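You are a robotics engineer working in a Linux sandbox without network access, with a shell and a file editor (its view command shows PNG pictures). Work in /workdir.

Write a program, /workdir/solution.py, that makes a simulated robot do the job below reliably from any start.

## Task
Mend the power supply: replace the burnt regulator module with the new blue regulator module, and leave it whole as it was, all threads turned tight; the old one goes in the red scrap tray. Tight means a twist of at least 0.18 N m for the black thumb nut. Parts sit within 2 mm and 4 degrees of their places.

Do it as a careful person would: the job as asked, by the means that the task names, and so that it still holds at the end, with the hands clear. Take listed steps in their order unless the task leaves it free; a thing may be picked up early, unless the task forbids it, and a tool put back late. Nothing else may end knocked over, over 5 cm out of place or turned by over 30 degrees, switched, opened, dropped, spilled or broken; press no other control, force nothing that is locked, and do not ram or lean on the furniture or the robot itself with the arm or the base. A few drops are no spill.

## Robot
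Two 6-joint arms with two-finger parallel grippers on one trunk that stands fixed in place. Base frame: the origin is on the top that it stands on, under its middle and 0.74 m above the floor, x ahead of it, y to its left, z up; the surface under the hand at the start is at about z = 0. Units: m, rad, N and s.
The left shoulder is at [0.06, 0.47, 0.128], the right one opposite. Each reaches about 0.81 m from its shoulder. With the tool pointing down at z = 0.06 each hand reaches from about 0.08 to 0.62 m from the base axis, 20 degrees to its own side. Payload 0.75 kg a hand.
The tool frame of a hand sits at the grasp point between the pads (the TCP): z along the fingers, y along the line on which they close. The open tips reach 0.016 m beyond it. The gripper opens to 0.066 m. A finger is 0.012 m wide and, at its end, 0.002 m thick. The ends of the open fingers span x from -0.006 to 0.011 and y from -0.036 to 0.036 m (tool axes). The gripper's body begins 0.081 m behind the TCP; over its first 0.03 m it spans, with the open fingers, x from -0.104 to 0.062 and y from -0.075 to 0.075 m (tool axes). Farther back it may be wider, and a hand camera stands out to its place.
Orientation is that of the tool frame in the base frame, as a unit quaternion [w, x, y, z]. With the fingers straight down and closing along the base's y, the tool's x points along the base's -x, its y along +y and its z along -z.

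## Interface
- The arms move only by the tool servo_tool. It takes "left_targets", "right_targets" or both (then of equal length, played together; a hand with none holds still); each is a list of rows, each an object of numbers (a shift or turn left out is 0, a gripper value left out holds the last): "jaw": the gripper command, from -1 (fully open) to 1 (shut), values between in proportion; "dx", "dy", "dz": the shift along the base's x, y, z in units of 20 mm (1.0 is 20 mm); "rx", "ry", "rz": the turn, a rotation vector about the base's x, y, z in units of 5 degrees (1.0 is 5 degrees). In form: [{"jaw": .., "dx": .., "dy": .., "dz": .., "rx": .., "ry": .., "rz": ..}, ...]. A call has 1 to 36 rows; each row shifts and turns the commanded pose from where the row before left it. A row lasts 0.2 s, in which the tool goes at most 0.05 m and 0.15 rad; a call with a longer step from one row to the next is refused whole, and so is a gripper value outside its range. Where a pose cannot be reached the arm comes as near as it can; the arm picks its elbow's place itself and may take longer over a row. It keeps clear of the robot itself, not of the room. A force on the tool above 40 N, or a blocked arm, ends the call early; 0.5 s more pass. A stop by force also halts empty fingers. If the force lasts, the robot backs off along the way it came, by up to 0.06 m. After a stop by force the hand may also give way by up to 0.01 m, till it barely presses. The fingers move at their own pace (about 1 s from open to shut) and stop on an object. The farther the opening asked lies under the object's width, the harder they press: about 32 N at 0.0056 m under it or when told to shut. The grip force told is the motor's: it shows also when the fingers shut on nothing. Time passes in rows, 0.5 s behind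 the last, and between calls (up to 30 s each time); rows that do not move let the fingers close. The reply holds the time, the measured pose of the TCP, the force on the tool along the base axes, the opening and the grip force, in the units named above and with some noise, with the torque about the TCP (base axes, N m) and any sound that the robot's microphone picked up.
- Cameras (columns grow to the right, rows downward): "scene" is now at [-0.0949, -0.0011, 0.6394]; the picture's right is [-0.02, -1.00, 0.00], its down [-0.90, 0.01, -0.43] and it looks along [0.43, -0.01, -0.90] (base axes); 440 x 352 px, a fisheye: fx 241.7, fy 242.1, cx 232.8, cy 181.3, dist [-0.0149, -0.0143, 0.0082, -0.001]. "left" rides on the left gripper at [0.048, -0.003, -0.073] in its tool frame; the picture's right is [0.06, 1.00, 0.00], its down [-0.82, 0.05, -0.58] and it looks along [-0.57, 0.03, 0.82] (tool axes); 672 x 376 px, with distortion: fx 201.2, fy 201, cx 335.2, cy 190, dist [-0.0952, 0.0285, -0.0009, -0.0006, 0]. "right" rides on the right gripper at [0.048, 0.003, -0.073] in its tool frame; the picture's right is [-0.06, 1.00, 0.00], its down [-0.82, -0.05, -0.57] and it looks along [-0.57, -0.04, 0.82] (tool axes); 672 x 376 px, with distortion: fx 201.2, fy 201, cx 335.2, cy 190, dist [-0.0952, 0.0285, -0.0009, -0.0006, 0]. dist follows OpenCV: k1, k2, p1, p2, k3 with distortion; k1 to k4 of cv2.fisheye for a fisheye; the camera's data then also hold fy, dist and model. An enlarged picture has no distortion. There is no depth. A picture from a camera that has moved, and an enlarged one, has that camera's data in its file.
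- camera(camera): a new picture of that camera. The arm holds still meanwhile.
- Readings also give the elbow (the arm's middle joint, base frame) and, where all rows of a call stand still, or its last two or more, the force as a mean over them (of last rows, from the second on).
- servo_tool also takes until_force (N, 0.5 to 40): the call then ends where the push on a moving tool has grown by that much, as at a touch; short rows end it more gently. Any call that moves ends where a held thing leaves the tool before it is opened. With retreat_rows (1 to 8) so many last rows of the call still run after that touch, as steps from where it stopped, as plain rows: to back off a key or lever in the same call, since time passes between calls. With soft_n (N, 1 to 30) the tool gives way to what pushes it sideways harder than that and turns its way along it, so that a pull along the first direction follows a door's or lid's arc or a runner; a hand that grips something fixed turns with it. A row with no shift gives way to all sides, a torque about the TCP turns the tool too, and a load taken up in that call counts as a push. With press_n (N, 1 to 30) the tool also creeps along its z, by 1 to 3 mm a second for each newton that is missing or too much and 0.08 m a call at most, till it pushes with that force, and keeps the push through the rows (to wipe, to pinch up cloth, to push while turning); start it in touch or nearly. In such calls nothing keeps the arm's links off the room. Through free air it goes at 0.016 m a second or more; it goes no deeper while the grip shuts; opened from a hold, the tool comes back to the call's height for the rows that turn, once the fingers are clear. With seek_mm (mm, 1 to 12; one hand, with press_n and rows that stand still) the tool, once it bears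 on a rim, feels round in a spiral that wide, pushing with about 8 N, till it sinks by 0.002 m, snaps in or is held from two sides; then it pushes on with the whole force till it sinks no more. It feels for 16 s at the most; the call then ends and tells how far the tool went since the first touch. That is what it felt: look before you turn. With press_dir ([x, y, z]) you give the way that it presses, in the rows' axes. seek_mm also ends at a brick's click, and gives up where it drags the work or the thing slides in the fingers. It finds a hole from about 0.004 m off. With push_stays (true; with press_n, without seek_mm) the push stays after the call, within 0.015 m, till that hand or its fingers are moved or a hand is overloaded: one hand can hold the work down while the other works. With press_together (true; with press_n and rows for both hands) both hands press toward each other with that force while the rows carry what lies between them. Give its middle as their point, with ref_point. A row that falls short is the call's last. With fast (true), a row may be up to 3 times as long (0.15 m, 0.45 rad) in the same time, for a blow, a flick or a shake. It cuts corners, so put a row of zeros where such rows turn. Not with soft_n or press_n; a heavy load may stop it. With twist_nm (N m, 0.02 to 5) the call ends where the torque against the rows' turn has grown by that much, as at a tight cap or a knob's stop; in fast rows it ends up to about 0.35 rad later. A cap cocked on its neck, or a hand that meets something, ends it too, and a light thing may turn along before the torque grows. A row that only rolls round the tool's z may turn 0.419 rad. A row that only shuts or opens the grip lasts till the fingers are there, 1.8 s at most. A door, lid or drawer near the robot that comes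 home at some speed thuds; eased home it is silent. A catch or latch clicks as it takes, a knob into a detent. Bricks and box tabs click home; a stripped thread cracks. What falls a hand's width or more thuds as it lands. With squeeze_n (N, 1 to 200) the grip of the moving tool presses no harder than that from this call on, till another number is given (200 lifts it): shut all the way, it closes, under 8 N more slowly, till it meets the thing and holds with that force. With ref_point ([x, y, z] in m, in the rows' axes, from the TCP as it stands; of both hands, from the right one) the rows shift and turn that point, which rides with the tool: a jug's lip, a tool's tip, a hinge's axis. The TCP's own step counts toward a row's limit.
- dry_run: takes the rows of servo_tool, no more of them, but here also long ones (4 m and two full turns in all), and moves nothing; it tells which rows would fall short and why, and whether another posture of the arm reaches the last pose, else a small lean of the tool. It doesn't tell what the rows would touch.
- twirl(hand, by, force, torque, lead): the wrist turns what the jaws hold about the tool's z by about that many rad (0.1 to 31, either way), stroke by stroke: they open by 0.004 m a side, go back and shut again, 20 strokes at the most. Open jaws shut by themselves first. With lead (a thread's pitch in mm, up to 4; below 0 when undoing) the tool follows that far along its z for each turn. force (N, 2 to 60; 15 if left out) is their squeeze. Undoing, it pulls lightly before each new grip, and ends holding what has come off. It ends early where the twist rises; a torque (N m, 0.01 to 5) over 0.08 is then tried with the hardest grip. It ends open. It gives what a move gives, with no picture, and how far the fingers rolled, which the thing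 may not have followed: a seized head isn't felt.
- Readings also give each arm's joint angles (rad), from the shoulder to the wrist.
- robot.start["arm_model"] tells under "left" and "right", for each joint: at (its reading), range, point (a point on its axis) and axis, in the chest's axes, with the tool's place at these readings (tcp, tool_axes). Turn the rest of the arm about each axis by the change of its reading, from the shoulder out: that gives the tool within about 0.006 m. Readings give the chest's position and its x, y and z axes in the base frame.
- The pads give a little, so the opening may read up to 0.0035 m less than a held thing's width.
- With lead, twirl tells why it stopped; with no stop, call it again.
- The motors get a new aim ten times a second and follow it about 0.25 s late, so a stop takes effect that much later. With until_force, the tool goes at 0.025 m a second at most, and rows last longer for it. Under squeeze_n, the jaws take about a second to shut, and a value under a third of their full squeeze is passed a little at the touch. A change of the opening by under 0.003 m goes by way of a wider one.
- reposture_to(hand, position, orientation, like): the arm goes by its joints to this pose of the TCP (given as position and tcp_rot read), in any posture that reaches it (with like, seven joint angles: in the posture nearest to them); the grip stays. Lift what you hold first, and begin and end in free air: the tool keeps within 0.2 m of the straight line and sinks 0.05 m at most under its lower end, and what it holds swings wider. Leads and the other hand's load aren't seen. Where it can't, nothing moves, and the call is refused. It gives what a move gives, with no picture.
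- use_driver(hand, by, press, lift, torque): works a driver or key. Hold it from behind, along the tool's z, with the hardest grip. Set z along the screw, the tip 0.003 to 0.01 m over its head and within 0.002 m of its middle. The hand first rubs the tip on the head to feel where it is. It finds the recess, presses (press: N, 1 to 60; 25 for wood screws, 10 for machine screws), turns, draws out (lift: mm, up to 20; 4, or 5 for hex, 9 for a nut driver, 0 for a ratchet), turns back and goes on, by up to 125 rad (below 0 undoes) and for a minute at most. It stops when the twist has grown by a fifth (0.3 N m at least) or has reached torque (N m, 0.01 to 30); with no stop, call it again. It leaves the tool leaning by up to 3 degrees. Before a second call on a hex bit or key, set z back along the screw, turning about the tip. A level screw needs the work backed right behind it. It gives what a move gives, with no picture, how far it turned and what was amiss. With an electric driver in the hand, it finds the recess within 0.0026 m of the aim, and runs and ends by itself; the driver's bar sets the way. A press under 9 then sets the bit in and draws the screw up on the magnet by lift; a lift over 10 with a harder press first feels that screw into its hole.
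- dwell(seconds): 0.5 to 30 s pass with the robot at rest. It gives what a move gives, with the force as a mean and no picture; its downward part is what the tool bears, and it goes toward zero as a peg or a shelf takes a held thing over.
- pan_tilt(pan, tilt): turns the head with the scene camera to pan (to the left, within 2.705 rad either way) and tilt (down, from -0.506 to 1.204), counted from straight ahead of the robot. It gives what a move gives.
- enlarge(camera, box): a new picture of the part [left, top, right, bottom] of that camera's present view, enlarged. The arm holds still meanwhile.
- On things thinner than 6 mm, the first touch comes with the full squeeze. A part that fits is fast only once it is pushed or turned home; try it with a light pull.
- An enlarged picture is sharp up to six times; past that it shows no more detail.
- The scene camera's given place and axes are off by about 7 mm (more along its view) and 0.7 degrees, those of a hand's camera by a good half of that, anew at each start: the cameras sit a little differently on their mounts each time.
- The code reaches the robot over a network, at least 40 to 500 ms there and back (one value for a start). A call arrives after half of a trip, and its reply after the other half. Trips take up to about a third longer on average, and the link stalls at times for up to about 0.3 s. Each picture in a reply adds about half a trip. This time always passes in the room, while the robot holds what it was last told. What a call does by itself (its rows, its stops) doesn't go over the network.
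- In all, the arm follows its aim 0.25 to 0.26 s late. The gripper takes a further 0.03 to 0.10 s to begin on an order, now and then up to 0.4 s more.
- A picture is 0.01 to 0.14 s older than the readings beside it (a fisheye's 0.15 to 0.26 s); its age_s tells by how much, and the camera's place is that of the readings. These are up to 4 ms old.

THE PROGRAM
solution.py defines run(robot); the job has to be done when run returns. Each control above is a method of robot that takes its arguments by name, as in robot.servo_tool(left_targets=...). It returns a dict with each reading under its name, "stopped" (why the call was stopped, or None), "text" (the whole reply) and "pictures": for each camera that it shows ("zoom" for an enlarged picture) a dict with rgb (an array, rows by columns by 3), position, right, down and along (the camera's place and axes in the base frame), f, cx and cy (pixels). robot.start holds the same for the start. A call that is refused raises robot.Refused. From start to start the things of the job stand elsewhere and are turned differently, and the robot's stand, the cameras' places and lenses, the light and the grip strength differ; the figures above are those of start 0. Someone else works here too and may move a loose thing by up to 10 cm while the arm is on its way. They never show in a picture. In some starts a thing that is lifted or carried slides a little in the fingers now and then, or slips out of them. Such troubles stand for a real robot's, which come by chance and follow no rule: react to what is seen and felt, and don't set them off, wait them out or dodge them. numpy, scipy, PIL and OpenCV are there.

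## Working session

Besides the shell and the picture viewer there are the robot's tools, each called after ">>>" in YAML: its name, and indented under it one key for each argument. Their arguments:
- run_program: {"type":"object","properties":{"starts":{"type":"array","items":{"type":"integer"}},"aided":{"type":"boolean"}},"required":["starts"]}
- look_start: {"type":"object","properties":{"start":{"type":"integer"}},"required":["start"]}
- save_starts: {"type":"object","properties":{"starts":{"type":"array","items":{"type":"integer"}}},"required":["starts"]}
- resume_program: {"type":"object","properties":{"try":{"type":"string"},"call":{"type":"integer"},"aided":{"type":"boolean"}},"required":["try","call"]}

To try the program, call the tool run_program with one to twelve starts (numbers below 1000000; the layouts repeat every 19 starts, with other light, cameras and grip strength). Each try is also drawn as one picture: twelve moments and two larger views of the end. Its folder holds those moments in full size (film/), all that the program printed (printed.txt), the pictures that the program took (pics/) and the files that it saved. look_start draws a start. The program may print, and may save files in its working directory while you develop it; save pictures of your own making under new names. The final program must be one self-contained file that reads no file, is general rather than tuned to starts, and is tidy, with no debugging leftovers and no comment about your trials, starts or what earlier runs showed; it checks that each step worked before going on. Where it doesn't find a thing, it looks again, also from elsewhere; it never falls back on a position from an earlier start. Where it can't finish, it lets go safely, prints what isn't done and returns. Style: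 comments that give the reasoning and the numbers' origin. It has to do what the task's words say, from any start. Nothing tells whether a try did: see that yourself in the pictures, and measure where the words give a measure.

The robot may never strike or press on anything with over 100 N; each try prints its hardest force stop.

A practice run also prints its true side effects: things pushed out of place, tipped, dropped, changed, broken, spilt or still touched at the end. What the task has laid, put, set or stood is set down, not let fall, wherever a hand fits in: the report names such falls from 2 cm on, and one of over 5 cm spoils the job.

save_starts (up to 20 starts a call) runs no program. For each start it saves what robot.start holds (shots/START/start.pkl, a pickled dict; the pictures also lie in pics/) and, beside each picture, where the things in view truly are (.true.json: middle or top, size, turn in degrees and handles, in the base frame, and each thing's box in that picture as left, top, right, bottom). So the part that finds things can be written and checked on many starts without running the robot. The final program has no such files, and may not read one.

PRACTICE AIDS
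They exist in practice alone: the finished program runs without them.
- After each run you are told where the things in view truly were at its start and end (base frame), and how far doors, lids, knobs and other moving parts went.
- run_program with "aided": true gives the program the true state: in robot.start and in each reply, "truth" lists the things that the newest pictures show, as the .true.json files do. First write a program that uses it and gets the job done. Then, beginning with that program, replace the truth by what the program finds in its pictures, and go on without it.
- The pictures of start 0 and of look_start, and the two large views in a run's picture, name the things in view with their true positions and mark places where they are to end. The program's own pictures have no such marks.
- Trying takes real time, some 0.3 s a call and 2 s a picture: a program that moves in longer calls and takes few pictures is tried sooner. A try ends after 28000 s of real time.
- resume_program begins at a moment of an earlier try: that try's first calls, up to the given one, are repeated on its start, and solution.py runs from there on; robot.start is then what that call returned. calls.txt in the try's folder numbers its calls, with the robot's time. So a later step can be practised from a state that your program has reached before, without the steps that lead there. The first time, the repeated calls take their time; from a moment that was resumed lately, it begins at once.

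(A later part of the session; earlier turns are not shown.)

```bash
cd /workdir && cat src/c_parts.py src/e_bench.py
```

```text
# ---------------------------------------------------------------- the parts
# All sizes (mm) and colours were measured in the hand camera's pictures.

BLACK, WHITE, STEEL, BRASS = (43, 42, 42), (175, 178, 178), (143, 147, 149), (190, 150, 65)
BEIGE, RED, GREEN, BLUE = (195, 195, 180), (150, 55, 55), (50, 105, 75), (25, 70, 130)

# The supply's frame lies on the table under its middle, x along its length, towards the socket.
COVER_TOP = 73 * MM
STUDS = (shift(58 * MM), shift(-58 * MM))
STUD_TOP = 84 * MM
SEAT = shift(27 * MM, 0, 18 * MM)  # a module's frame when it is plugged in
SOCKET_TOP = 25 * MM
CHASSIS = Solid(
    box(-78, 78, -53, 53, 0, 6, STEEL), box(-74, 74, -49, 49, 6, 12.5, (150, 118, 76)),
    box(-46.3, 0.2, -1.4, 43.3, 12.5, 53.8, (81, 83, 83)), box(-46.5, 0.4, 12.3, 29.6, 50, 54, WHITE),
    box(-33, -11, -6.2, -1.4, 19, 44, (150, 120, 40)), box(-5.6, 5.6, -39.6, -28.4, 12.5, 20, BLACK),
    rod(-26, -29, 12.3, 12.5, 49.7, (45, 55, 95)), rod(-26, -29, 9.6, 49, 49.9, WHITE),
    box(2, 46, -5, 5, 12.5, 25, WHITE), box(10, 44, 7, 14, 12.5, 33, (75, 115, 175)),
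    *[rod(x, 0, 5.7, 12.5, 70, BRASS, 6) for x in (-58, 58)],
    *[rod(x, 0, 3, 70, 83.5, STEEL, 10) for x in (-58, 58)])
COVER = Solid(box(-78, 78, -53, 53, 8.5, 73, BEIGE), box(-22, 22, -7, 7, 73, 97, BLACK))
VENT_CENTRES = [(8 * MM * i, y) for i in range(-6, 7) for y in (-32 * MM, 32 * MM)]
VENTS = np.vstack([outline(rectangle(x - 2 * MM, x + 2 * MM, y - 10 * MM, y + 10 * MM, COVER_TOP), DARKER, 4 * MM)
                   for x, y in VENT_CENTRES])
NUT = Solid(rod(0, 0, 6, 0, 5, BLACK, 12), rod(0, 0, 12.3, 5, 12.2, BLACK, 36),
            [rod(0, 0, 12.3, 12.2, 13, BLACK, 36)[0], *rod(0, 0, 11.4, 12.2, 13, BLACK, 36)[1:]],  # the chamfer
            rod(0, 0, 3.3, 12, 13.05, (12, 12, 12), 16), spacing=2 * MM)
TRAY_FLOOR = 4 * MM
TRAY = Solid(box(-47, 47, -39, 39, 0, 4, (130, 50, 50)), box(-50, -47, -42, 42, 0, 28, RED),
             box(47, 50, -42, 42, 0, 28, RED), box(-47, 47, -42, -39, 0, 28, RED), box(-47, 47, 39, 42, 0, 28, RED))


def module_solid(board, capacitor, sink):
    """A regulator module: z up from the end of its tab, x across it, y towards the heat sink."""
    return Solid(box(-15, 9, -0.8, 0.8, 0, 8, (150, 130, 70)), box(-19, 19, -0.8, 0.8, 8, 46, board),
                 box(-15, 15, -5.1, -0.8, 28, 44, (50, 48, 48)), box(-17, 17, 0.8, 3.3, 15, 46, sink),
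                 *[rod(x, 19, 4, -5.1, -0.8, capacitor, 12, axis=1) for x in (-10, 0, 10)],
                 *[box(x - 0.7, x + 0.7, 3.3, 15.3, 15, 46, sink) for x in np.linspace(-16.2, 16.2, 7)],
                 spacing=1.5 * MM)


NEW_MODULE = module_solid(GREEN, (200, 160, 55), BLUE)
OLD_MODULE = module_solid((58, 54, 42), BLACK, BLACK)
# Which way is down when a module lies still. On its side it leans on the board's edge and a fin.
FACE_UP, FACE_DOWN, ON_SIDE, ON_OTHER_SIDE, ON_HEAD = (0, 1, 0), (0, -1, 0), (14.5, 2.1, 0), (-14.5, 2.1, 0), (0, 0, 1)
MODULE_DOWNS = (FACE_UP, FACE_DOWN, ON_SIDE, ON_OTHER_SIDE, ON_HEAD)
UPRIGHT = (0, 0, -1)
STRESS = np.float32([1, 1, 2])  # greenness varies about half as much as the other tints do


class Thing:
    """A part of the job, the ways it can lie, and where it was last known to be."""

    def __init__(self, name, solid, downs=(UPRIGHT,), symmetry=1):
        self.name, self.solid, self.symmetry = name, solid, symmetry
        self.rests = [self.resting(down) for down in downs]
        self.radius = norm(solid.corners - solid.middle).max()
        self.pose = None
        self.front = np.zeros(3)  # its x axis when last seen, to tell alike ends apart
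        self.mount = None  # its pose on the chassis, while it is part of the supply

    def resting(self, down):
        """The thing's pose when it lies over the origin with a direction of its own pointing down."""
        pose = frame(axes=Rotation.align_vectors([UPRIGHT], [down])[0].as_matrix())
        x, y, _ = place(pose, self.solid.middle)
        return shift(-x, -y, -place(pose, self.solid.corners)[:, 2].min()) @ pose

    def lies(self, down):
        """Whether it lies with a direction of its own pointing down."""
        return self.pose[2, :3] @ unit(np.array(down)) < -np.cos(20 * DEG)

    def likeness(self, view, pose, others):
        """How well its drawing agrees with a picture, from 1 down."""
        pixels = view.project(place(pose, self.solid.corners))
        pixels = np.dstack(np.meshgrid(*np.linspace(pixels.min(0), pixels.max(0), 36).T)).reshape(-1, 2)
        pixels = pixels[view.shows(pixels)]
        seen = view.beside_mat()[tuple(pixels.astype(int).T[::-1])] * STRESS
        drawn = (tint(draw_on(view.eye, view.rays(pixels), [(self.solid, pose), *others])[1]) - tint(TABLE)) * STRESS
        return 2 * np.nansum(seen * drawn) / (np.nansum(seen ** 2 + drawn ** 2) + 1e-9)

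    def matches(self, view, image, start, half, yaws, detail, count):
        """Scored poses within half (m) of a pose, by matching drawings with a bird's-eye view."""
        cell, border, found = self.radius / detail, round(1.2 * detail), []
        size = 2 * border + 1
        centre = place(start, self.solid.middle)
        centre[2] = 0.8 * place(start, self.solid.corners)[:, 2].max()
        flat = view.flatten(frame(centre), (half + border * cell,) * 2, cell, image)
        spread = cv2.boxFilter((flat * flat).sum(2), -1, (size, size), normalize=False)[border:-border, border:-border]
        grid = np.moveaxis(np.indices((size, size))[::-1] - border, 0, 2).reshape(-1, 2) * cell
        rays = unit(np.insert(grid, 2, 0, 1) + centre - view.eye)
        for yaw in yaws * DEG:
            pose = frame(centre) @ spin(z=yaw) @ frame(-centre) @ start
            drawing = tint(self.solid.cast(pose, view.eye, rays)[1]) - tint(TABLE)
            drawing = cv2.GaussianBlur(drawing.reshape(size, size, 3) * STRESS, (0, 0), 0.6)
            # Like a correlation, but a match in contrast counts too.
            scores = 2 * cv2.matchTemplate(flat, drawing, cv2.TM_CCORR) / (spread + (drawing ** 2).sum())
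            for _ in range(count):
                _, score, _, at = cv2.minMaxLoc(scores)
                found.append((score, shift(*(np.array(at) - len(scores) // 2) * cell) @ pose))
                cv2.circle(scores, at, detail, -1, -1)
        return found

    def guesses(self, view, centre, half, count=3):
        """The likeliest poses within half (m) of a point, however the thing lies."""
        image, yaws = np.nan_to_num(view.beside_mat()) * STRESS, np.arange(0, 359 / self.symmetry, 12)
        found = [match for rest in self.rests
                 for match in self.matches(view, image, shift(*centre[:2]) @ rest, half, yaws, 14, count)]
        best = []
        for score, pose in sorted(found, key=lambda match: -match[0]):
            middle = place(pose, self.solid.middle)
            if len(best) < count and all(norm(middle - place(other, self.solid.middle)) > self.radius for _, other in best):
                best.append((score, pose))
        return best

    def polish(self, view, guess):
        """A guess made good to about a millimetre, from where the edges can be fitted."""
        image = np.nan_to_num(view.beside_mat()) * STRESS
        return max(self.matches(view, image, guess, 6 * MM, np.arange(-8, 9, 2), 40, 1), key=lambda match: match[0])[1]


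def vent_edges(view, pose, others):
    """The outlines of the vents that neither the handle, the fingers nor other parts hide."""
    points = place(pose, VENTS[:, :3])
    depth, _ = draw_on(view.eye, unit(points - view.eye), [(COVER, pose), *others])
    return VENTS[(depth > norm(points - view.eye) - MM) & ~behind_fingers(view, points)]


def find_cover(view, guess, others=()):
    """The cover's pose by its two rows of vents, from a guess within 3 cm and 12 degrees."""
    pattern = np.zeros((91, 117), np.float32)
    for x, y in np.round(np.array(VENT_CENTRES) / MM).astype(int):
        pattern[35 + y:56 + y, 56 + x:61 + x] = 1
    best, image = (-1, None), np.where(finger_mask(view), 0, tone(view.rgb).mean(2))
    for yaw in np.arange(-12, 13, 3) * DEG:
        plane = guess @ spin(z=yaw) @ shift(z=COVER_TOP)
        grey = view.flatten(plane, (0.1, 0.085), MM, image)
        dents = cv2.morphologyEx(grey, cv2.MORPH_BLACKHAT, np.ones((1, 9), np.uint8))
        dents = np.where(dents < 0.7, np.minimum(dents, 0.2), 0).astype(np.float32)
        _, score, _, (x, y) = cv2.minMaxLoc(cv2.matchTemplate(dents, pattern, cv2.TM_CCOEFF_NORMED))
        if score > best[0]:
            best = (score, plane @ shift((x - 42) * MM, (y - 40) * MM, -COVER_TOP))

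    def fit_from(starts, *reaches):
        fits = [Fit([view], start, lambda view, pose: vent_edges(view, pose, others), np.array(reaches) * MM)
                for start in starts]
        return max(fits, key=lambda fit: 2 * fit.matched - fit.expected)

    fit = fit_from((best[1], guess), 3, 2, 1)
    for span in (5, 1):  # the pattern repeats, so try its neighbours too
        fit = fit_from([fit.pose @ shift(k * 8 * MM) for k in range(-span, span + 1)], 1, 0.5)
    fit.score = 2 * fit.share
    return fit if fit.share > 0.85 and fit.matched > 100 else None


# ---------------------------------------------------------------- the bench

def bare_mat(view, doubt):
    """The pixels that show bare mat, at least doubt (an angle) away from anything else."""
    brightness, blueness, greenness = np.moveaxis(view.beside_mat(), 2, 0)
    # Shadows keep the mat's hue within these bounds, and darken it by up to a half.
    mat = (np.abs(blueness) < 0.12) & (np.abs(greenness) < 0.04) & (brightness > -0.9)
    mat = cv2.morphologyEx(mat.astype(np.uint8), cv2.MORPH_OPEN, np.ones((5, 5), np.uint8))
    size = 2 * round(doubt * view.f) + 1
    return cv2.erode(mat, cv2.getStructuringElement(cv2.MORPH_ELLIPSE, (size, size))) > 0


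class Bench:
    """How high the things on the bench may reach, cell by cell.

    Wherever a camera sees bare mat, all the air along its ray is free. What no ray has
    cleared counts as solid.
    """

    CELL = 4 * MM
    CORNER = np.array([-0.2, -0.28, 0])
    SHAPE = (220, 215, 75)

    def __init__(self, views):
        cells = np.moveaxis(np.indices(self.SHAPE[:2]), 0, 2) * self.CELL + self.CORNER[:2]
        heights = np.full(self.SHAPE[:2], np.inf)
        masks = [bare_mat(view, (0.9 if view.tool is None else 0.3) * DEG) for view in views]
        for level in np.arange(0, 0.1, self.CELL):
            for view, mask in zip(views, masks):
                rest = np.nonzero(np.isinf(heights))
                pixels = view.project(np.insert(cells[rest], 2, level, 1))
                column, row = np.clip(pixels, 0, np.array(mask.shape[::-1]) - 1).round().astype(int).T
                heights[rest] = np.where(mask[row, column] & view.shows(pixels), level, np.inf)
        # The cards in their rack stand 0.09 m high; only the leaflets, which lean back at about
        # 60 degrees, rise above that.
        inland = cv2.distanceTransform((heights > 0).astype(np.uint8), cv2.DIST_L2, 5) * self.CELL
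        heights = np.minimum(heights, np.clip(1.9 * inland, 0.09, 0.27))
        self.heights = cv2.morphologyEx(heights.astype(np.float32), cv2.MORPH_CLOSE, np.ones((2, 2), np.uint8))
        self.heights[norm(cells) < 0.05] = 1  # the head's mast

    def footprint(self, points, margin=0.0):
        mask = np.zeros(self.SHAPE[:2], np.uint8)
        cells = ((points - self.CORNER)[:, 1::-1] / self.CELL).round().astype(np.int32)
        cv2.fillConvexPoly(mask, cv2.convexHull(cells), 1)
        return cv2.dilate(mask, np.ones((2 * round(margin / self.CELL) + 1,) * 2, np.uint8)) > 0

    def forget(self, thing):
        """Take a thing that has been recognised off the map: its own shape is known better."""
        self.heights[self.footprint(place(thing.pose, thing.solid.corners), 8 * MM)] = 0


class Space:
    """The distance (up to 4 cm) from any point to the bench's map and some things on it."""

    def __init__(self, bench, things):
        heights = bench.heights.copy()
        for thing in things:
            for bottom, top, _ in thing.solid.parts:
                corners = place(thing.pose, np.vstack([bottom, top]))
                heights = np.maximum(heights, bench.footprint(corners) * corners[:, 2].max())
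        level = np.array([cv2.distanceTransform((heights <= (k + 0.25) * Bench.CELL).astype(np.uint8), cv2.DIST_L2, 5)
                          for k in range(Bench.SHAPE[2])])
        self.level = level[0] * Bench.CELL
        level = np.minimum(level, 10) ** 2
        self.field = level.copy()
        for k in range(1, 10):
            np.minimum(self.field[k:], level[:-k] + k * k, out=self.field[k:])

    @staticmethod
    def cells(points):
        return np.clip(((points - Bench.CORNER) / Bench.CELL).round().astype(int), 0, np.array(Bench.SHAPE) - 1).T

    def clearance(self, points):
        x, y, z = self.cells(points)
        return np.sqrt(self.field[z, x, y].min()) * Bench.CELL

    def room(self, points):
        """The distance on the mat from each point to the nearest thing."""
        x, y, _ = self.cells(points)
        return self.level[x, y]


def block(low, high, spacing=13 * MM):
    """Points on the surface of a box."""
    axes = [np.linspace(a, b, int((b - a) / spacing) + 2) for a, b in zip(low, high)]
    points = np.array(list(itertools.product(*axes)))
    return points[(np.isclose(points, low) | np.isclose(points, high)).any(1)]


def hull(solid):
    return block(solid.corners.min(0), solid.corners.max(0))


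def near_box(solid, points, margin):
    """Whether any point, given in a solid's frame, comes within a margin of the box round it."""
    return ((points > solid.corners.min(0) - margin) & (points < solid.corners.max(0) + margin)).all(1).any()


# The gripper's body in the tool frame: rail, camera, bracket and motor (mm).
HAND_BODY = np.vstack([block(np.array(low) * MM, np.array(high) * MM) for low, high in (
    ((-28, -75, -98), (28, 75, -62)), ((28, -12, -90), (62, 12, -62)),
    ((-104, -25, -135), (-25, 25, -84)), ((-35, -35, -235), (35, 35, -95)))])


def hand_points(opening):
    fingers = [finger_corners(opening, side).reshape(3, 4, 3) for side in (-1, 1)]
    along = [np.linspace(finger[k], finger[k + 1], 6).reshape(-1, 3) for finger in fingers for k in (0, 1)]
    return np.vstack([HAND_BODY, *along])
```

```bash
cd /workdir && cat src/d_arm.py; cat src/x_dbg.py src/x_run.py
```

```text
# ---------------------------------------------------------------- the arm

FULL_OPENING = 66 * MM
# Friction lets each joint rest anywhere in a band round its command: the measured half widths (rad).
BAND = np.array([2, 15, 6, 2, 3, 2]) * 1e-3
SAG = np.array([0, 0.045, 0.03, 0, 0, 0])
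STILL = {"dx": 0.0}


class Arm:
    """One arm and its camera. Poses are true ones: the joints' zero errors are allowed for."""

    def __init__(self, robot, side):
        start = robot.start
        self.robot, self.side = robot, side
        self.chain = Chain(start["arm_model"][side], frame(start["chest position"], square(start["chest axes"])))
        self.lens = start["pictures"][side]
        self.zero = np.zeros(6)
        self.note(start)
        self.told_mount = self.mount = inverse(self.chain.pose(self.reading)) @ camera_pose(self.lens)
        self.bias = np.zeros(6)
        self.forget_command()
        self.sightings = []

    def note(self, reply):
        """Take in a reply. The tool's pose is read more finely than the joints are."""
        self.reply = reply
        w, x, y, z = reply[self.side + "_tcp_rot"]
        pose = frame(reply[self.side + "_position"], Rotation.from_quat([x, y, z, w]).as_matrix())
        coarse = np.array(reply[self.side + "_joint angles"])[Chain.MOVING]
        fine = self.chain.solve(pose, coarse)
        self.reading = coarse if fine is None else fine
        self.opening = reply[self.side + "_gripper_width"]
        self.grip_force = reply[self.side + "_grasp_force"]
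        force, torque = (np.array(reply[self.side + name]) for name in ("_wrist_force", "_wrist_torque"))
        self.twist = -torque @ pose[:3, 2]  # against a roll about z
        # The upward force on the tool, less what the joints' friction (measured: 1.5 N m) accounts for.
        drag = 1.5 / norm((pose[:3, 3] - self.chain.points[1])[:2])
        self.load = force[2] - np.clip(force[2], -drag, drag)
        self.force, self.torque = force, torque  #D
        self.snapped = "snap" in reply["text"]
        return reply

    @property
    def joints(self):
        return self.reading + self.zero

    @property
    def pose(self):
        return self.chain.pose(self.joints)

    def posture(self, pose, margin=0.04):
        """Elbow-up joint angles for a pose, or None if it is out of comfortable reach."""
        out = pose[:3, 3] - 0.2 * pose[:3, 2] - self.chain.points[1]
        if norm(out) > 0.598:  # the wrist, 0.2 m behind the TCP, gets 0.606 m from the shoulder
            return None
        waist = np.arctan2(out[1], out[0]) * self.chain.axes[0, 2]
        seed = np.array([waist, 0.2, 1.3, 0, 1.6, 0])
        seed[5] = turn_vector(inverse(self.chain.pose(seed)) @ pose)[2] * self.roll_sign
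        joints = self.chain.solve(pose, seed)
        if joints is not None and joints[4] < 0:  # the same pose with the wrist bent the usual way
            joints = self.chain.solve(pose, joints * (1, 1, 1, 1, -1, 1) + (0, 0, 0, np.pi, 0, np.pi))
        if joints is None:
            return None
        joints = (joints + np.pi) % (2 * np.pi) - np.pi
        reading = joints - self.zero
        inside = ((reading > self.chain.low + margin) & (reading < self.chain.high - margin)).all()
        # Bent farther, the wrist would bring the gripper's bracket or its rail against the forearm.
        bent = 0.3 < joints[4] < (2.1 if abs(joints[5]) < 1.7 else 1.83)
        return joints if inside and bent and joints[2] < 2.65 else None

    # ---- moving

    def rows(self, commands):
        """servo_tool's rows for a series of joint commands."""
        rows, last = [], self.chain.pose(self.command)
        for self.command in commands:
            pose = self.chain.pose(self.command)
            step = gap(last, pose)
            count = int(max(norm(step[:3]) / 0.048, norm(step[3:]) / 0.145)) + 1
            values = np.r_[step[:3] / 0.02, step[3:] / (5 * DEG)] / count
            rows += [dict(zip(("dx", "dy", "dz", "rx", "ry", "rz"), map(float, values))) for _ in range(count)]
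            last = pose
        return rows

    def play(self, rows, **options):
        """Run rows; returns why they were stopped, or None."""
        for first in range(0, len(rows), 36):
            reply = self.note(self.robot.servo_tool(**{self.side + "_targets": rows[first:first + 36]}, **options))
            KLOG.append((self.command, self.reading, self.force, self.torque, first + 36 >= len(rows), reply["stopped"]))  #D
            if reply["stopped"] or "out of reach" in reply["text"]:
                self.forget_command()
                return reply["stopped"] or "the arm fell short"
        return None

    def forget_command(self):
        """After a stop the command lies about where the arm is."""
        self.command, self.way, self.anchored = self.reading, np.zeros(6), False

    def anchor(self):
        """Rows are steps from the last command; this move on the spot makes that command known."""
        self.command, self.way = self.reading + self.sag(self.joints) + self.bias, np.zeros(6)
        pose = self.chain.pose(self.command)
        x, y, z, w = Rotation.from_matrix(pose[:3, :3]).as_quat().tolist()
        like = np.insert(self.command, 2, 0).tolist()
        self.note(self.robot.reposture_to(hand=self.side, position=pose[:3, 3].tolist(), orientation=[w, x, y, z], like=like))
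        self.anchored = True

    def sag(self, joints):
        """What the commands need to carry the arm's own weight."""
        _, points, ways = self.chain.links(joints)
        return SAG * np.cross(ways, points[4] - points)[:, 2]

    def commands(self, path):
        """Commands that lead each joint by its sag and friction, so that it follows a joint path."""
        commands, turned_at = [], self.joints
        for joints in path:
            moving = np.abs(joints - turned_at) > 2e-3
            self.way = np.where(moving, np.sign(joints - turned_at), self.way)
            turned_at = np.where(moving, joints, turned_at)
            commands.append(joints - self.zero + self.sag(joints) + self.bias + self.way * BAND)
        return commands

    def follow(self, path, free=True, **options):
        """Follow a joint path. In free air, what the arm falls short by is allowed for from then on."""
        before = self.joints
        stopped = self.play(self.rows(self.commands(path)) + [STILL], **options)
        if free and not stopped:
            short = np.clip(path[-1] - self.joints, -0.03, 0.03) * ((np.abs(self.joints - before) > 3e-3) | (BAND < 0.01))
            self.bias = np.clip(self.bias + 0.7 * short, -0.06, 0.06)
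        return stopped

    def line(self, goal, stride=0.02, start=None):
        """The joint path of a straight move, in strides of that length (m) for each row."""
        joints = self.joints if start is None else start
        origin = self.chain.pose(joints)
        step = gap(origin, goal)
        count = int(max(norm(step[:3]) / stride, norm(step[3:]) / min(0.12, 8 * stride))) + 1
        path = []
        for k in range(1, count + 1):
            joints = self.chain.solve(between(origin, goal, k / count), joints)
            if joints is None:
                raise Trouble("a pose on the way is out of reach")
            path.append(joints)
        return path

    def swing(self, goal, start=None):
        """The joint path to a posture, straight in the joints and eased at both ends."""
        start = self.joints if start is None else start
        step = gap(self.chain.pose(start), self.chain.pose(goal))
        count = int(1.3 * max(norm(step[:3]) / 0.04, norm(step[3:]) / 0.14, np.abs(goal - start).max() / 0.14)) + 2
        parts = np.arange(1, count + 1) / count
        parts = 0.5 * parts + 0.25 * (1 - np.cos(np.pi * parts))
        return [start + part * (goal - start) for part in parts]

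    def move(self, goal, stride=0.02, **options):
        return self.follow(self.line(goal, stride), **options)

    def trim(self, goal, way=(0, 0, -1), within=0.3 * MM, tries=14):
        """Nudge the tool sideways onto the line through a pose near by. Returns what is left (m).

        The shoulder, whose friction is by far the greatest, stays where it is. Its command
        twitches inside its band, for the robot ignores steps under 1.5 mm.
        """
        way = unit(np.array(way, float))
        weights = np.zeros((6, 6))
        weights[:3, :3], weights[3:, 3:] = np.eye(3) - 0.85 * np.outer(way, way), 0.04 * np.eye(3)
        for attempt in range(tries + 1):
            pose, jacobian = self.chain.jacobian(self.joints)
            error = gap(pose, goal)
            error[:3] -= way * (error[:3] @ way)
            if attempt == tries or norm(error[:3]) < within * (1 + attempt / tries) and norm(error[3:]) < 0.7 * DEG:
                return norm(error[:3])
            step = np.insert(np.linalg.lstsq(weights @ np.delete(jacobian, 1, 1), weights @ error)[0], 1, 0)
            turning = np.where(np.abs(step) > 7e-4, np.sign(step), self.way)
            command = self.command + 0.6 * step + 0.5 * (turning - self.way) * BAND
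            self.bias += 0.3 * step
            self.way = turning
            twitch = np.array([0, -0.009 * (self.way[1] or 1), 0, 0, 0, 0])
            if self.play(self.rows([command + twitch, command]) + [STILL]):
                raise Trouble("the hand was stopped")

    def steer(self, line, rise):
        """Take a small step up or down the upright line through a pose, against the drift from it.

        The step is added to the command as it stands, so a pressure on the work is kept.
        """
        pose, jacobian = self.chain.jacobian(self.joints)
        step = 0.55 * gap(pose, line)
        step[2] = rise
        change = np.linalg.solve(jacobian, step)
        way = np.where(np.abs(change) > 7e-4, np.sign(change), self.way)
        command, self.way = self.command + change + 0.5 * (way - self.way) * BAND * (1, 0, 1, 1, 1, 1), way
        return self.play(self.rows([command]) + [STILL])

    def relax(self):
        """Rows that put the shoulder's command in the middle of its band, so that it does not creep."""
        rows = self.rows([self.command - self.way * BAND * (0, 1, 0, 0, 0, 0)])
        self.way = self.way * (1, 0, 1, 1, 1, 1)
        return rows

    def roll_rows(self, angle, stride=0.4):
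        """Rows that turn the last joint alone, by an angle about the tool's z."""
        pose = self.chain.pose(self.command)
        count = int(abs(angle) / stride) + 1
        step = pose[:3, 2] * angle / count / (5 * DEG)
        self.command = self.command + np.r_[np.zeros(5), angle * self.roll_sign]
        self.way = np.r_[self.way[:5], np.sign(angle * self.roll_sign)]
        return [dict(zip(("rx", "ry", "rz"), map(float, step))) for _ in range(count)]

    def roll_to(self, angle, stride=0.4, **options):
        """Turn the last joint to an angle about the tool's z; returns why it was stopped, or None."""
        return self.play(self.roll_rows(angle - self.command[5] * self.roll_sign, stride), **options)

    @property
    def roll_sign(self):
        return np.sign(self.chain.axes[5] @ self.chain.tool[:3, 2])

    def jaws(self, opening, **options):
        self.play([{"jaw": float(np.clip(1 - 2 * opening / FULL_OPENING, -1, 1))}], **options)
        return self.opening

    # ---- seeing

    def look(self, points=None, margin=0.01):
        """An enlarged picture that takes in some points and a margin (m) round them."""
        lens = self.lens
        size = np.array(lens["rgb"].shape[1::-1])
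        low, high = np.zeros(2), size
        if points is not None:
            local = place(inverse(self.pose @ self.mount), points)
            local[:, 2] = np.maximum(local[:, 2], np.maximum(0.5 * norm(local[:, :2]), 0.01))
            matrix = np.array([[lens["f"], 0, lens["cx"]], [0, lens["fy"], lens["cy"]], [0, 0, 1]])
            pixels = cv2.projectPoints(local, np.zeros(3), np.zeros(3), matrix, np.array(lens["dist"], float))[0][:, 0]
            pad = margin * lens["f"] / local[:, 2].mean()
            half = np.maximum(np.ptp(pixels, axis=0) / 2 + pad, size / 12)  # sharp up to six times
            half = np.minimum(half, size / 2)
            middle = np.clip((pixels.min(0) + pixels.max(0)) / 2, half, size - half)
            low, high = middle - half, middle + half
        picture = self.robot.enlarge(camera=self.side, box=[int(v) for v in (*low, *high)])["pictures"]["zoom"]
        reading = self.chain.solve(camera_pose(picture) @ inverse(self.told_mount), self.reading)
        if reading is not None:
            self.reading = reading
        return View(picture, self.pose @ self.mount, self.pose, self.reading, self.opening)

    # ---- calibrating

    def sight_fingers(self):
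        """Find the camera's true place on the hand from the two fingertips."""
        edges = finger_edges(self.opening)
        view = self.look(place(self.pose, edges[:, :3]), 8 * MM)

        def fit_from(guess):
            return Fit([view], guess, lambda *_: edges, np.array([4, 2.5, 1.5, 0.6, 0.3]) * MM,
                       (5 * MM,) * 3 + (DEG,) * 3)

        starts = itertools.product(range(-16, 17, 4), range(-8, 9, 4), (-6, 0, 6))
        best = max((fit_from(view.tool @ shift(*np.array(start) * MM)) for start in starts), key=lambda fit: fit.share)
        best = fit_from(best.pose)
        if best.share > 0.85:
            self.sight(best, None)
        return best.share > 0.85

    def sight(self, fit, name):
        """Keep a fit of a thing that stands on the table (or of the fingers) for calibrate."""
        spread = np.linalg.inv(fit.stiffness + np.eye(6)) + np.diag(np.square([0.15 * MM] * 3 + [0.08 * DEG] * 3))
        view = fit.views[0]
        self.sightings.append((name, view.joints, inverse(view.pose) @ fit.pose,
                               np.linalg.cholesky(np.linalg.inv(spread)).T))

    def calibrate(self):
        """Solve for the joints' zeros and the camera's mount; returns the poses of the things seen."""
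        starts = {name: self.chain.pose(joints + self.zero) @ self.mount @ seen
                  for name, joints, seen, _ in self.sightings if name}
        names = list(starts)

        def misses(x):
            mount = self.told_mount @ nudge(x[6:12])
            things = dict(zip(names, x[12:].reshape(-1, 3)))
            # Expected errors, from the robot's description: 2 degrees a joint, 4 mm and 0.4 degrees at the camera.
            result = [x[:6] / (2 * DEG), x[6:9] / (4 * MM), x[9:12] / (0.4 * DEG)]
            for name, joints, seen, weight in self.sightings:
                model = inverse(self.chain.pose(joints + x[:6])) @ standing(*things[name]) if name else np.eye(4)
                miss = inverse(mount @ seen) @ model
                result.append(weight @ np.r_[miss[:3, 3], turn_vector(miss)])
            return np.concatenate(result)

        error = inverse(self.told_mount) @ self.mount
        x = np.r_[self.zero, error[:3, 3], turn_vector(error),
                  np.ravel([(*starts[n][:2, 3], heading(starts[n])) for n in names])]
        x = least_squares(misses, x, x_scale=0.01, max_nfev=8).x
        solution = least_squares(misses, x, x_scale=0.01, loss="cauchy", f_scale=3, max_nfev=8)
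        x = solution.x
        self.zero, self.mount = x[:6], self.told_mount @ nudge(x[6:12])
        self.misfit = solution.fun[12:].reshape(-1, 6)
        return {name: standing(*values) for name, values in zip(names, x[12:].reshape(-1, 3))}


import pickle, os, time
from PIL import Image
np.set_printoptions(precision=2, suppress=True, linewidth=170)
def truth(r,name): return [t for t in r['truth'] if t['name']==name and 'centre' in t]
def save(name,obj): pickle.dump(obj,open(name,'wb'))
def load(name): return pickle.load(open(name,'rb'))
def six(T): return np.r_[T[:3,3]/MM,turn_vector(T)/DEG]
def mmdeg(g): return np.r_[g[:3]/MM,g[3:]/DEG]
def said(r): return [l for l in r['text'].split('\n') if not l.startswith(('left_','right_','chest','head','t:','left joints','right joints'))]
def show(a,tag='',goal=None):
    print(tag,'t',a.reply['t'],'p',a.pose[:3,3]/MM,'' if goal is None else 'err %s'%mmdeg(gap(goal,a.pose)),'F',a.force,'M',a.torque,'w',a.opening,a.grip_force,a.reply['stopped'] or '',said(a.reply) or '')
def draw(view,T,E,scale=1,col=(0,255,0),im=None):
    if im is None: im=cv2.resize(view.rgb,None,fx=scale,fy=scale,interpolation=cv2.INTER_CUBIC)
    for u in view.project(place(T,E[:,:3])):
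        if np.abs(u).max()<5000: cv2.circle(im,tuple(int(round(x)) for x in ((u+.5)*scale-.5)*16),12,col,-1,cv2.LINE_AA,4)
    return im
def keep(a,name,**extra):
    save(name,dict(arm={k:v for k,v in a.__dict__.items() if k not in('robot','chain','reply')},chain=a.chain.__dict__,**extra))
def restore(robot,name,side='left'):
    d=load(name); a=Arm.__new__(Arm); a.__dict__.update(d['arm']); a.robot=robot
    a.chain=Chain.__new__(Chain); a.chain.__dict__.update(d['chain'])
    if robot: 
        a.reply=robot.start
        if side+'_position' in robot.start: a.note(robot.start)
    return a,d
def vd(v): return dict(v.__dict__)
def dv(d):
    v=View.__new__(View); v.__dict__.update(d); return v

# ---- debugging harness
KLOG=[]; ROBOT=None; COUNT=[0]; TRUTH={}; NAMES={'the chassis':'power supply chassis','the cover':'power supply cover','the scrap tray':'red scrap tray','the new module':'blue regulator module','the burnt module':'burnt regulator module','a thumb nut':'black thumb nut'}
class Spy:
    def __init__(s,r,n=0): s.r=r; s.start=r.start; s.Refused=r.Refused; s.n=n; s.t=0
    def __getattr__(s,k):
        f=getattr(s.r,k)
        def g(**kw):
            out=f(**kw); s.n+=1; s.t=out.get('t',s.t)
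            if out.get('truth'): TRUTH['now']=out['truth']
            h=[l for l in said(out) if l.startswith('heard')]
            if h or out.get('stopped'): log('!!',k,h,(out.get('stopped') or '')[:70])
            if 'out of reach' in out.get('text',''): log('!!',[l for l in said(out) if 'reach' in l],out.get('left_joint angles'))
            return out
        return g
def log(*a):
    print('[%d]'%(ROBOT.n if ROBOT else 0),*[round(float(x),4) if isinstance(x,(float,np.floating)) else x for x in a],file=LOG,flush=True)
def dump(name,**kw): save('%s%d.pkl'%(name,ROBOT.n),kw)
def sketch(view,thing,pose,others,E=None):
    if not ROBOT: return
    im=draw(view,pose,thing.solid.edges(view,pose,others) if E is None else E,col=(255,0,0)); k=0
    while os.path.exists('f%04d_%d.jpg'%(ROBOT.n,k)): k+=1
    Image.fromarray(im).save('f%04d_%d.jpg'%(ROBOT.n,k),quality=88)
    if not k: save('v%04d.pkl'%ROBOT.n,dict(view=vd(view),name=thing.name,pose=pose,others=[p for _,p in others]))
def check(job,thing):
    c=place(thing.pose,thing.solid.middle); T=[t for t in TRUTH.get('now',[]) if t['name']==NAMES[thing.name] and 'centre' in t]
    if T: t=min(T,key=lambda t:norm(c-t['centre'])); log('   truth',thing.name,c/MM,'off',(c-t['centre'])/MM,'yaw',round(t['yaw'],1))
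def pack(job):
    ix=lambda t:None if t is None else job.things.index(t)
    d={k:v for k,v in job.__dict__.items() if k not in('robot','arm','things','chassis','cover','tray','new','old','nuts','bench','head','views','held','grip','strokes','failed_grips')}
    return dict(d=d,things=[{k:v for k,v in t.__dict__.items() if k in('pose','mount','front')} for t in job.things],heights=job.bench and job.bench.heights,head=job.head and vd(job.head),views=[vd(v) for v in job.views],held=ix(job.held),grip=job.grip and job.grip.__dict__,n=ROBOT.n,
      arm={k:v for k,v in job.arm.__dict__.items() if k not in('robot','chain','reply')},start=job.start0)
def unpack(robot,f):
    p=load(f); live=robot.start; robot.start=p['start']; job=Job(robot); job.__dict__.update(p['d']); job.arm.__dict__.update(p['arm'])
    for t,x in zip(job.things,p['things']): t.__dict__.update(x)
    if p['heights'] is not None: job.bench=Bench.__new__(Bench); job.bench.heights=p['heights']
    job.head=p['head'] and dv(p['head']); job.views=[dv(v) for v in p['views']]; job.held=None if p['held'] is None else job.things[p['held']]
    if p['grip']: job.grip=Grip.__new__(Grip); job.grip.__dict__.update(p['grip'])
    robot.n=p['n']
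    if 'left_position' in live: job.arm.note(live)
    return job
import sys, traceback
LOG=sys.stdout
def run(robot):
    global ROBOT,LOG
    LOG=open('log.txt','w'); ROBOT=robot=Spy(robot); first=0
    if 'left' in robot.start['pictures'] and 'right' in robot.start['pictures'] and robot.start.get('t',1)==0: job=Job(robot); job.start0={k:v for k,v in robot.start.items() if k!='truth'}
    else: job=unpack(robot,RESUME); first=int(RESUME[-6:-4])
    for k,(name,step) in list(enumerate(job.steps()))[first:LAST]:
        save('klog.pkl',KLOG); save('state%02d.pkl'%k,pack(job)); log('=====',k,name,robot.t,'cpu',time.process_time())
        try:
            if not job.perform(step): raise Trouble('gave up')
        except Exception as e:
            save('klog.pkl',KLOG); log(traceback.format_exc()); print('FAILED',k,name,robot.n,repr(e)); return
    save('klog.pkl',KLOG); save('state%02d.pkl'%(k+1),pack(job)); log('===== end',robot.t,'cpu',time.process_time())
PERFORM=lambda job,step: step()
```

```bash
cd /workdir && cat dev.py; cat L S F; ls runs | tail -40
```

```text
import glob
for f in sorted(glob.glob('/workdir/src/[a-w]_*.py'))+['/workdir/src/x_dbg.py','/workdir/src/x_run.py']: exec(compile(open(f).read(),f,'exec'))
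def grid(ims,out='m',cols=3,scale=1):
    h=max(i.shape[0] for i in ims);w=max(i.shape[1] for i in ims);rows=(len(ims)+cols-1)//cols
    W=np.zeros((h*rows,w*cols,3),np.uint8)
    for j,i in enumerate(ims):
        if i.ndim==2: i=np.dstack([i]*3)
        W[j//cols*h:j//cols*h+i.shape[0],j%cols*w:j%cols*w+i.shape[1]]=i
    if scale!=1: W=cv2.resize(W,None,fx=scale,fy=scale,interpolation=cv2.INTER_AREA if scale<1 else cv2.INTER_CUBIC)
    Image.fromarray(W).save('/workdir/v/'+out+'.png')
def gam(im,g=.55): return (255*(im/255.)**g).astype(np.uint8)
def tri(V,pts,F=np.eye(4),cols=3,w=672,h=378):
    "triangulate montage pixel coordinates; result in frame F (mm) and ray misses"
    A=np.zeros((3,3));b=np.zeros(3);R=[]
    for x,y in pts:
        v=V[int(y//h)*cols+int(x//w)]; r=unit(v.pose[:3,:3]@np.r_[(np.array([x%w,y%h])-v.centre)/v.f,1]); P=np.eye(3)-np.outer(r,r); A+=P;b+=P@v.eye;R.append((P,v.eye))
    p=np.linalg.solve(A,b); return place(inverse(F),p)/MM, round(max(norm(P@(p-e)) for P,e in R)/MM,2)
def dimfit(make,dims,views,pose,fixed=(),reaches=(2,1.5,1,.6,.4,.4),nuis=(.3*MM,.1*DEG)):
    "fit a Solid's dimensions (dict, mm), its pose and small per-view corrections"
    names=[k for k in dims if k not in fixed]; n=len(names); P=[np.eye(4)]*len(views); X=np.zeros((len(views),6)); d0=dict(dims)
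    for reach in reaches:
        S=make(**dims); G=[(make(**{**dims,k:dims[k]+1e-3}).samples[:,:3]-S.samples[:,:3])/1e-3 for k in names]
        idx={tuple(np.round(s,9)):i for i,s in enumerate(S.samples)}
        N=n+6+6*len(views); H=np.zeros((N,N)); b=np.zeros(N); tot=m=0
        for j,v in enumerate(views):
            T=pose@nudge(X[j]); E=S.edges(v,T)
            if not len(E): continue
            I=[idx[tuple(np.round(e[:6],9))] for e in E]
            span=max(2.5,reach*MM*v.f/norm(T[:3,3]-v.eye)); im=cv2.GaussianBlur(tone(v.rgb),(0,0),max(.7,span/10))
            px,ac,wh,st=find_steps(v,im,moved(T,E),span); w=st/(1+(wh/(span/2))**2)**2; k=np.arange(len(E)),w.argmax(1); miss,w=wh[k],w[k]
            loc=(place(T,E[:,:3])-v.eye)@v.pose[:3,:3]; sl=v.f/loc[:,2:]*np.c_[ac,-(ac*loc[:,:2]).sum(1)/loc[:,2]]@v.pose[:3,:3].T@T[:3,:3]
            J=np.zeros((len(E),N)); J[:,:n]=np.array([(sl*g[I]).sum(1) for g in G]).T; J6=np.c_[sl,np.cross(E[:,:3],sl)]; J[:,n:n+6]=J6; J[:,n+6+6*j:n+12+6*j]=J6
            H+=J.T@(J*w[:,None]); b+=J.T@(w*miss); tot+=len(E); m+=((abs(miss)<1.5)&(w>.1)).sum()
        pr=np.r_[np.full(n,1/2**2),[1/.005**2]*3,[1/.05**2]*3,np.tile([1/nuis[0]**2]*3+[1/nuis[1]**2]*3,len(views))]*4
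        b[n+6:]-=pr[n+6:]*X.ravel(); x=np.linalg.solve(H+np.diag(pr),b)
        dims={**dims,**{k:dims[k]+x[i] for i,k in enumerate(names)}}; pose=pose@nudge(x[n:n+6]); X+=x[n+6:].reshape(-1,6)
    sd=np.sqrt(np.diag(np.linalg.inv(H+np.diag(pr))))
    print(m,tot,six(pose)); print(', '.join('%s=%.1f%s'%(k,dims[k],'?' if sd[i]>.3 else '') for i,k in enumerate(names)))
    return dims,pose,[pose@nudge(x) for x in X]
def colours(S,views,poses):
    out={}
    for v,T in zip(views,poses):
        u=np.mgrid[4:668:5,4:374:5].reshape(2,-1).T; r=unit(np.c_[(u-v.centre)/v.f,np.ones(len(u))]@v.pose[:3,:3].T); d,c=S.cast(T,v.eye,r)
        ok=~behind_fingers(v,v.eye+r*.2)
        for k,p in zip(np.round(c[ok]).astype(int),v.rgb[u[ok,1],u[ok,0]]): out.setdefault(tuple(map(int,k)),[]).append(p)
    for k,p in sorted(out.items(),key=lambda a:-len(a[1]))[:26]: print(k,len(p),np.median(p,0))
class Fake:
    start={}; n=0
def job_at(f):
    import glob
    return unpack(Fake(),glob.glob(f)[0])
def mapimg(job,extra=(),scale=4):
    h=np.clip(job.bench.heights/.12,0,1); im=np.dstack([(255*(1-h)).astype(np.uint8)]*3); im=cv2.resize(im,None,fx=scale,fy=scale,interpolation=0)
    px=lambda P:(((P-Bench.CORNER)[:,1::-1]/Bench.CELL+.5)*scale).astype(np.int32)
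    for t in job.things:
        if t.pose is not None: cv2.polylines(im,[cv2.convexHull(px(place(t.pose,t.solid.corners)))],True,(255,0,0))
    for P,c in extra:
        for u in px(P): cv2.circle(im,tuple(map(int,u)),1,c,-1)
    return im[::-1,::-1].copy()
def view_from(job,png,opening):
    import json,glob
    png=glob.glob(png)[0]; d=json.load(open(png[:-3]+'json')); d['rgb']=np.array(Image.open(png).convert('RGB')); a=job.arm
    tool=camera_pose(d)@inverse(a.told_mount); z=a.zero; a.zero=z*0; q=a.posture(tool,-1); a.zero=z; T=a.chain.pose(q+z)
    return View(d,T@a.mount,T,q,opening)
def kshow(run,calls,state=2):
    K=load('runs/%s/klog.pkl'%run); job=job_at('runs/%s/state%02d.pkl'%(run,state)); a=job.arm
    ids=[int(l.split()[0]) for l in open('runs/%s/calls.txt'%run) if 'servo_tool' in l]
    for c in calls:
        if c in ids and ids.index(c)<len(K):
            k=K[ids.index(c)]; p=a.chain.pose(k[1]+a.zero); print(c,p[:3,3]/MM,'q',k[1],'dq',(k[0]-k[1])*1e3,'F',k[2],k[5] or '')
    return job,K,ids
#!/bin/bash
# L run [from-call]: show a run's log
cat /workdir/runs/$1*/log.txt | awk -v n=${2:-0} '{ if (match($0,/^\[[0-9]+\]/)) c=substr($0,2,RLENGTH-2)+0; if (c>=n) print }' | sed 's/array(//g; s/  */ /g' | cut -c1-190
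#!/bin/bash
# S run: steps and troubles of all starts of a run
for d in /workdir/runs/$1*; do echo "## $(basename $d)"; grep -a "TROUBLE\|!!\|===== end\|Error" $d/log.txt | sed "s/on.py//g; s/[\"']//g; s/  */ /g" | cut -c1-${2:-170}; done
#!/bin/bash
# F run name...: montage of overlays
cd /workdir; R=$1; shift
python3 - "$R" "$@" <<'P'
import sys,glob,cv2,numpy as np
from PIL import Image
d=glob.glob('runs/'+sys.argv[1]+'*')[0]; ims=[]
for a in sys.argv[2:]:
    n,_,k=a.partition('_'); im=np.array(Image.open(d+'/f%04d_%s.jpg'%(int(n),k or 0))); im=(255*(im/255.)**.7).astype(np.uint8); cv2.putText(im,a,(5,20),0,.6,(255,255,0),1); ims.append(im)
cols=min(2 if len(ims)<5 else 3,len(ims)); h,w=378,672; W=np.zeros((h*((len(ims)+cols-1)//cols),w*cols,3),np.uint8)
for j,i in enumerate(ims): i=i[:h,:w]; W[j//cols*h:j//cols*h+i.shape[0],j%cols*w:j%cols*w+i.shape[1]]=i
Image.fromarray(W).save('v/m.png')
P
038_start0
039_start1
039_start2
040_start1
040_start2
041_start1
041_start3
041_start4
042_start3
043_start3
044_start3
044_start4
045_start4
046_start4
047_start1
048_start1
049_start0
049_start3
049_start4
049_start5
049_start6
049_start7
050_start10
050_start11
050_start12
050_start5
050_start6
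050_start7
050_start8
050_start9
051_start9
052_start9
053_start10
053_start12
053_start13
053_start14
053_start15
053_start16
053_start17
053_start18
```

```bash
cd /workdir && grep -a "=====" runs/053_start15/log.txt; ./S 053_start15; ./S 053_start12
```

```text
[0] ===== 0 get ready 0 cpu 0.5047
[76] ===== 1 bring the supply within reach 125.5 cpu 19.9175
[79] ===== 2 turn the new module on its side 130.0 cpu 22.8986
[145] ===== 3 undo the first nut 242.0 cpu 34.8062
[244] ===== 4 undo the second nut 389.4 cpu 37.7047
[339] ===== 5 lift the cover off 528.8 cpu 39.4472
[374] ===== 6 put the burnt module in the scrap tray 578.9 cpu 41.2755
[429] ===== 7 plug the new module in 645.4 cpu 42.8985
[506] ===== 8 put the cover on 741.9 cpu 48.5066
[560] ===== 9 fasten the first nut 817.2 cpu 50.9269
[1064] ===== 10 fasten the second nut 1423.3 cpu 62.5976
[1263] ===== 11 put the supply back in its place 1731.2 cpu 65.7232
[1266] ===== 12 take the hand clear 1734.4 cpu 66.1352
[1267] ===== end 1737.6 cpu 66.2462
## 053_start15
[404] !! servo_tool [heard: pop] 
[499] !! servo_tool [heard: snap] 
[710] TROUBLE a thumb nut does not go into its place 5 [, line 2078, in <lambda>, .py, line 2027, in fasten_nut, n.py, line 2020, in start_nut, ti, line 1409, in insert]
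[866] TROUBLE a thumb nut does not go into its place 5 [, line 2078, in <lambda>, .py, line 2027, in fasten_nut, n.py, line 2020, in start_nut, ti, line 1409, in insert]
[1039] !! servo_tool [] stopped in row 33 (left hand): the torque grew by the amount asked; th
[1229] !! servo_tool [] stopped in row 32 (left hand): the torque grew by the amount asked; th
[1267] ===== end 1737.6 cpu 66.2462
## 053_start12
[393] !! servo_tool [heard: pop] 
[468] !! servo_tool [heard: snap] 
[581] TROUBLE a thumb nut sits badly in the fingers 5 [, line 2078, in <lambda>, .py, line 2027, in fasten_nut, n.py, line 2020, in start_nut, ti, line 1402, in insert]
[593] TROUBLE a thumb nut sits badly in the fingers 5 [, line 2078, in <lambda>, .py, line 2027, in fasten_nut, n.py, line 2020, in start_nut, ti, line 1402, in insert]
[698] !! servo_tool [] stopped in row 32 (left hand): the torque grew by the amount asked; th
[810] !! servo_tool [] stopped in row 33 (left hand): the torque grew by the amount asked; th
[840] ===== end 1458.5 cpu 54.5441
```

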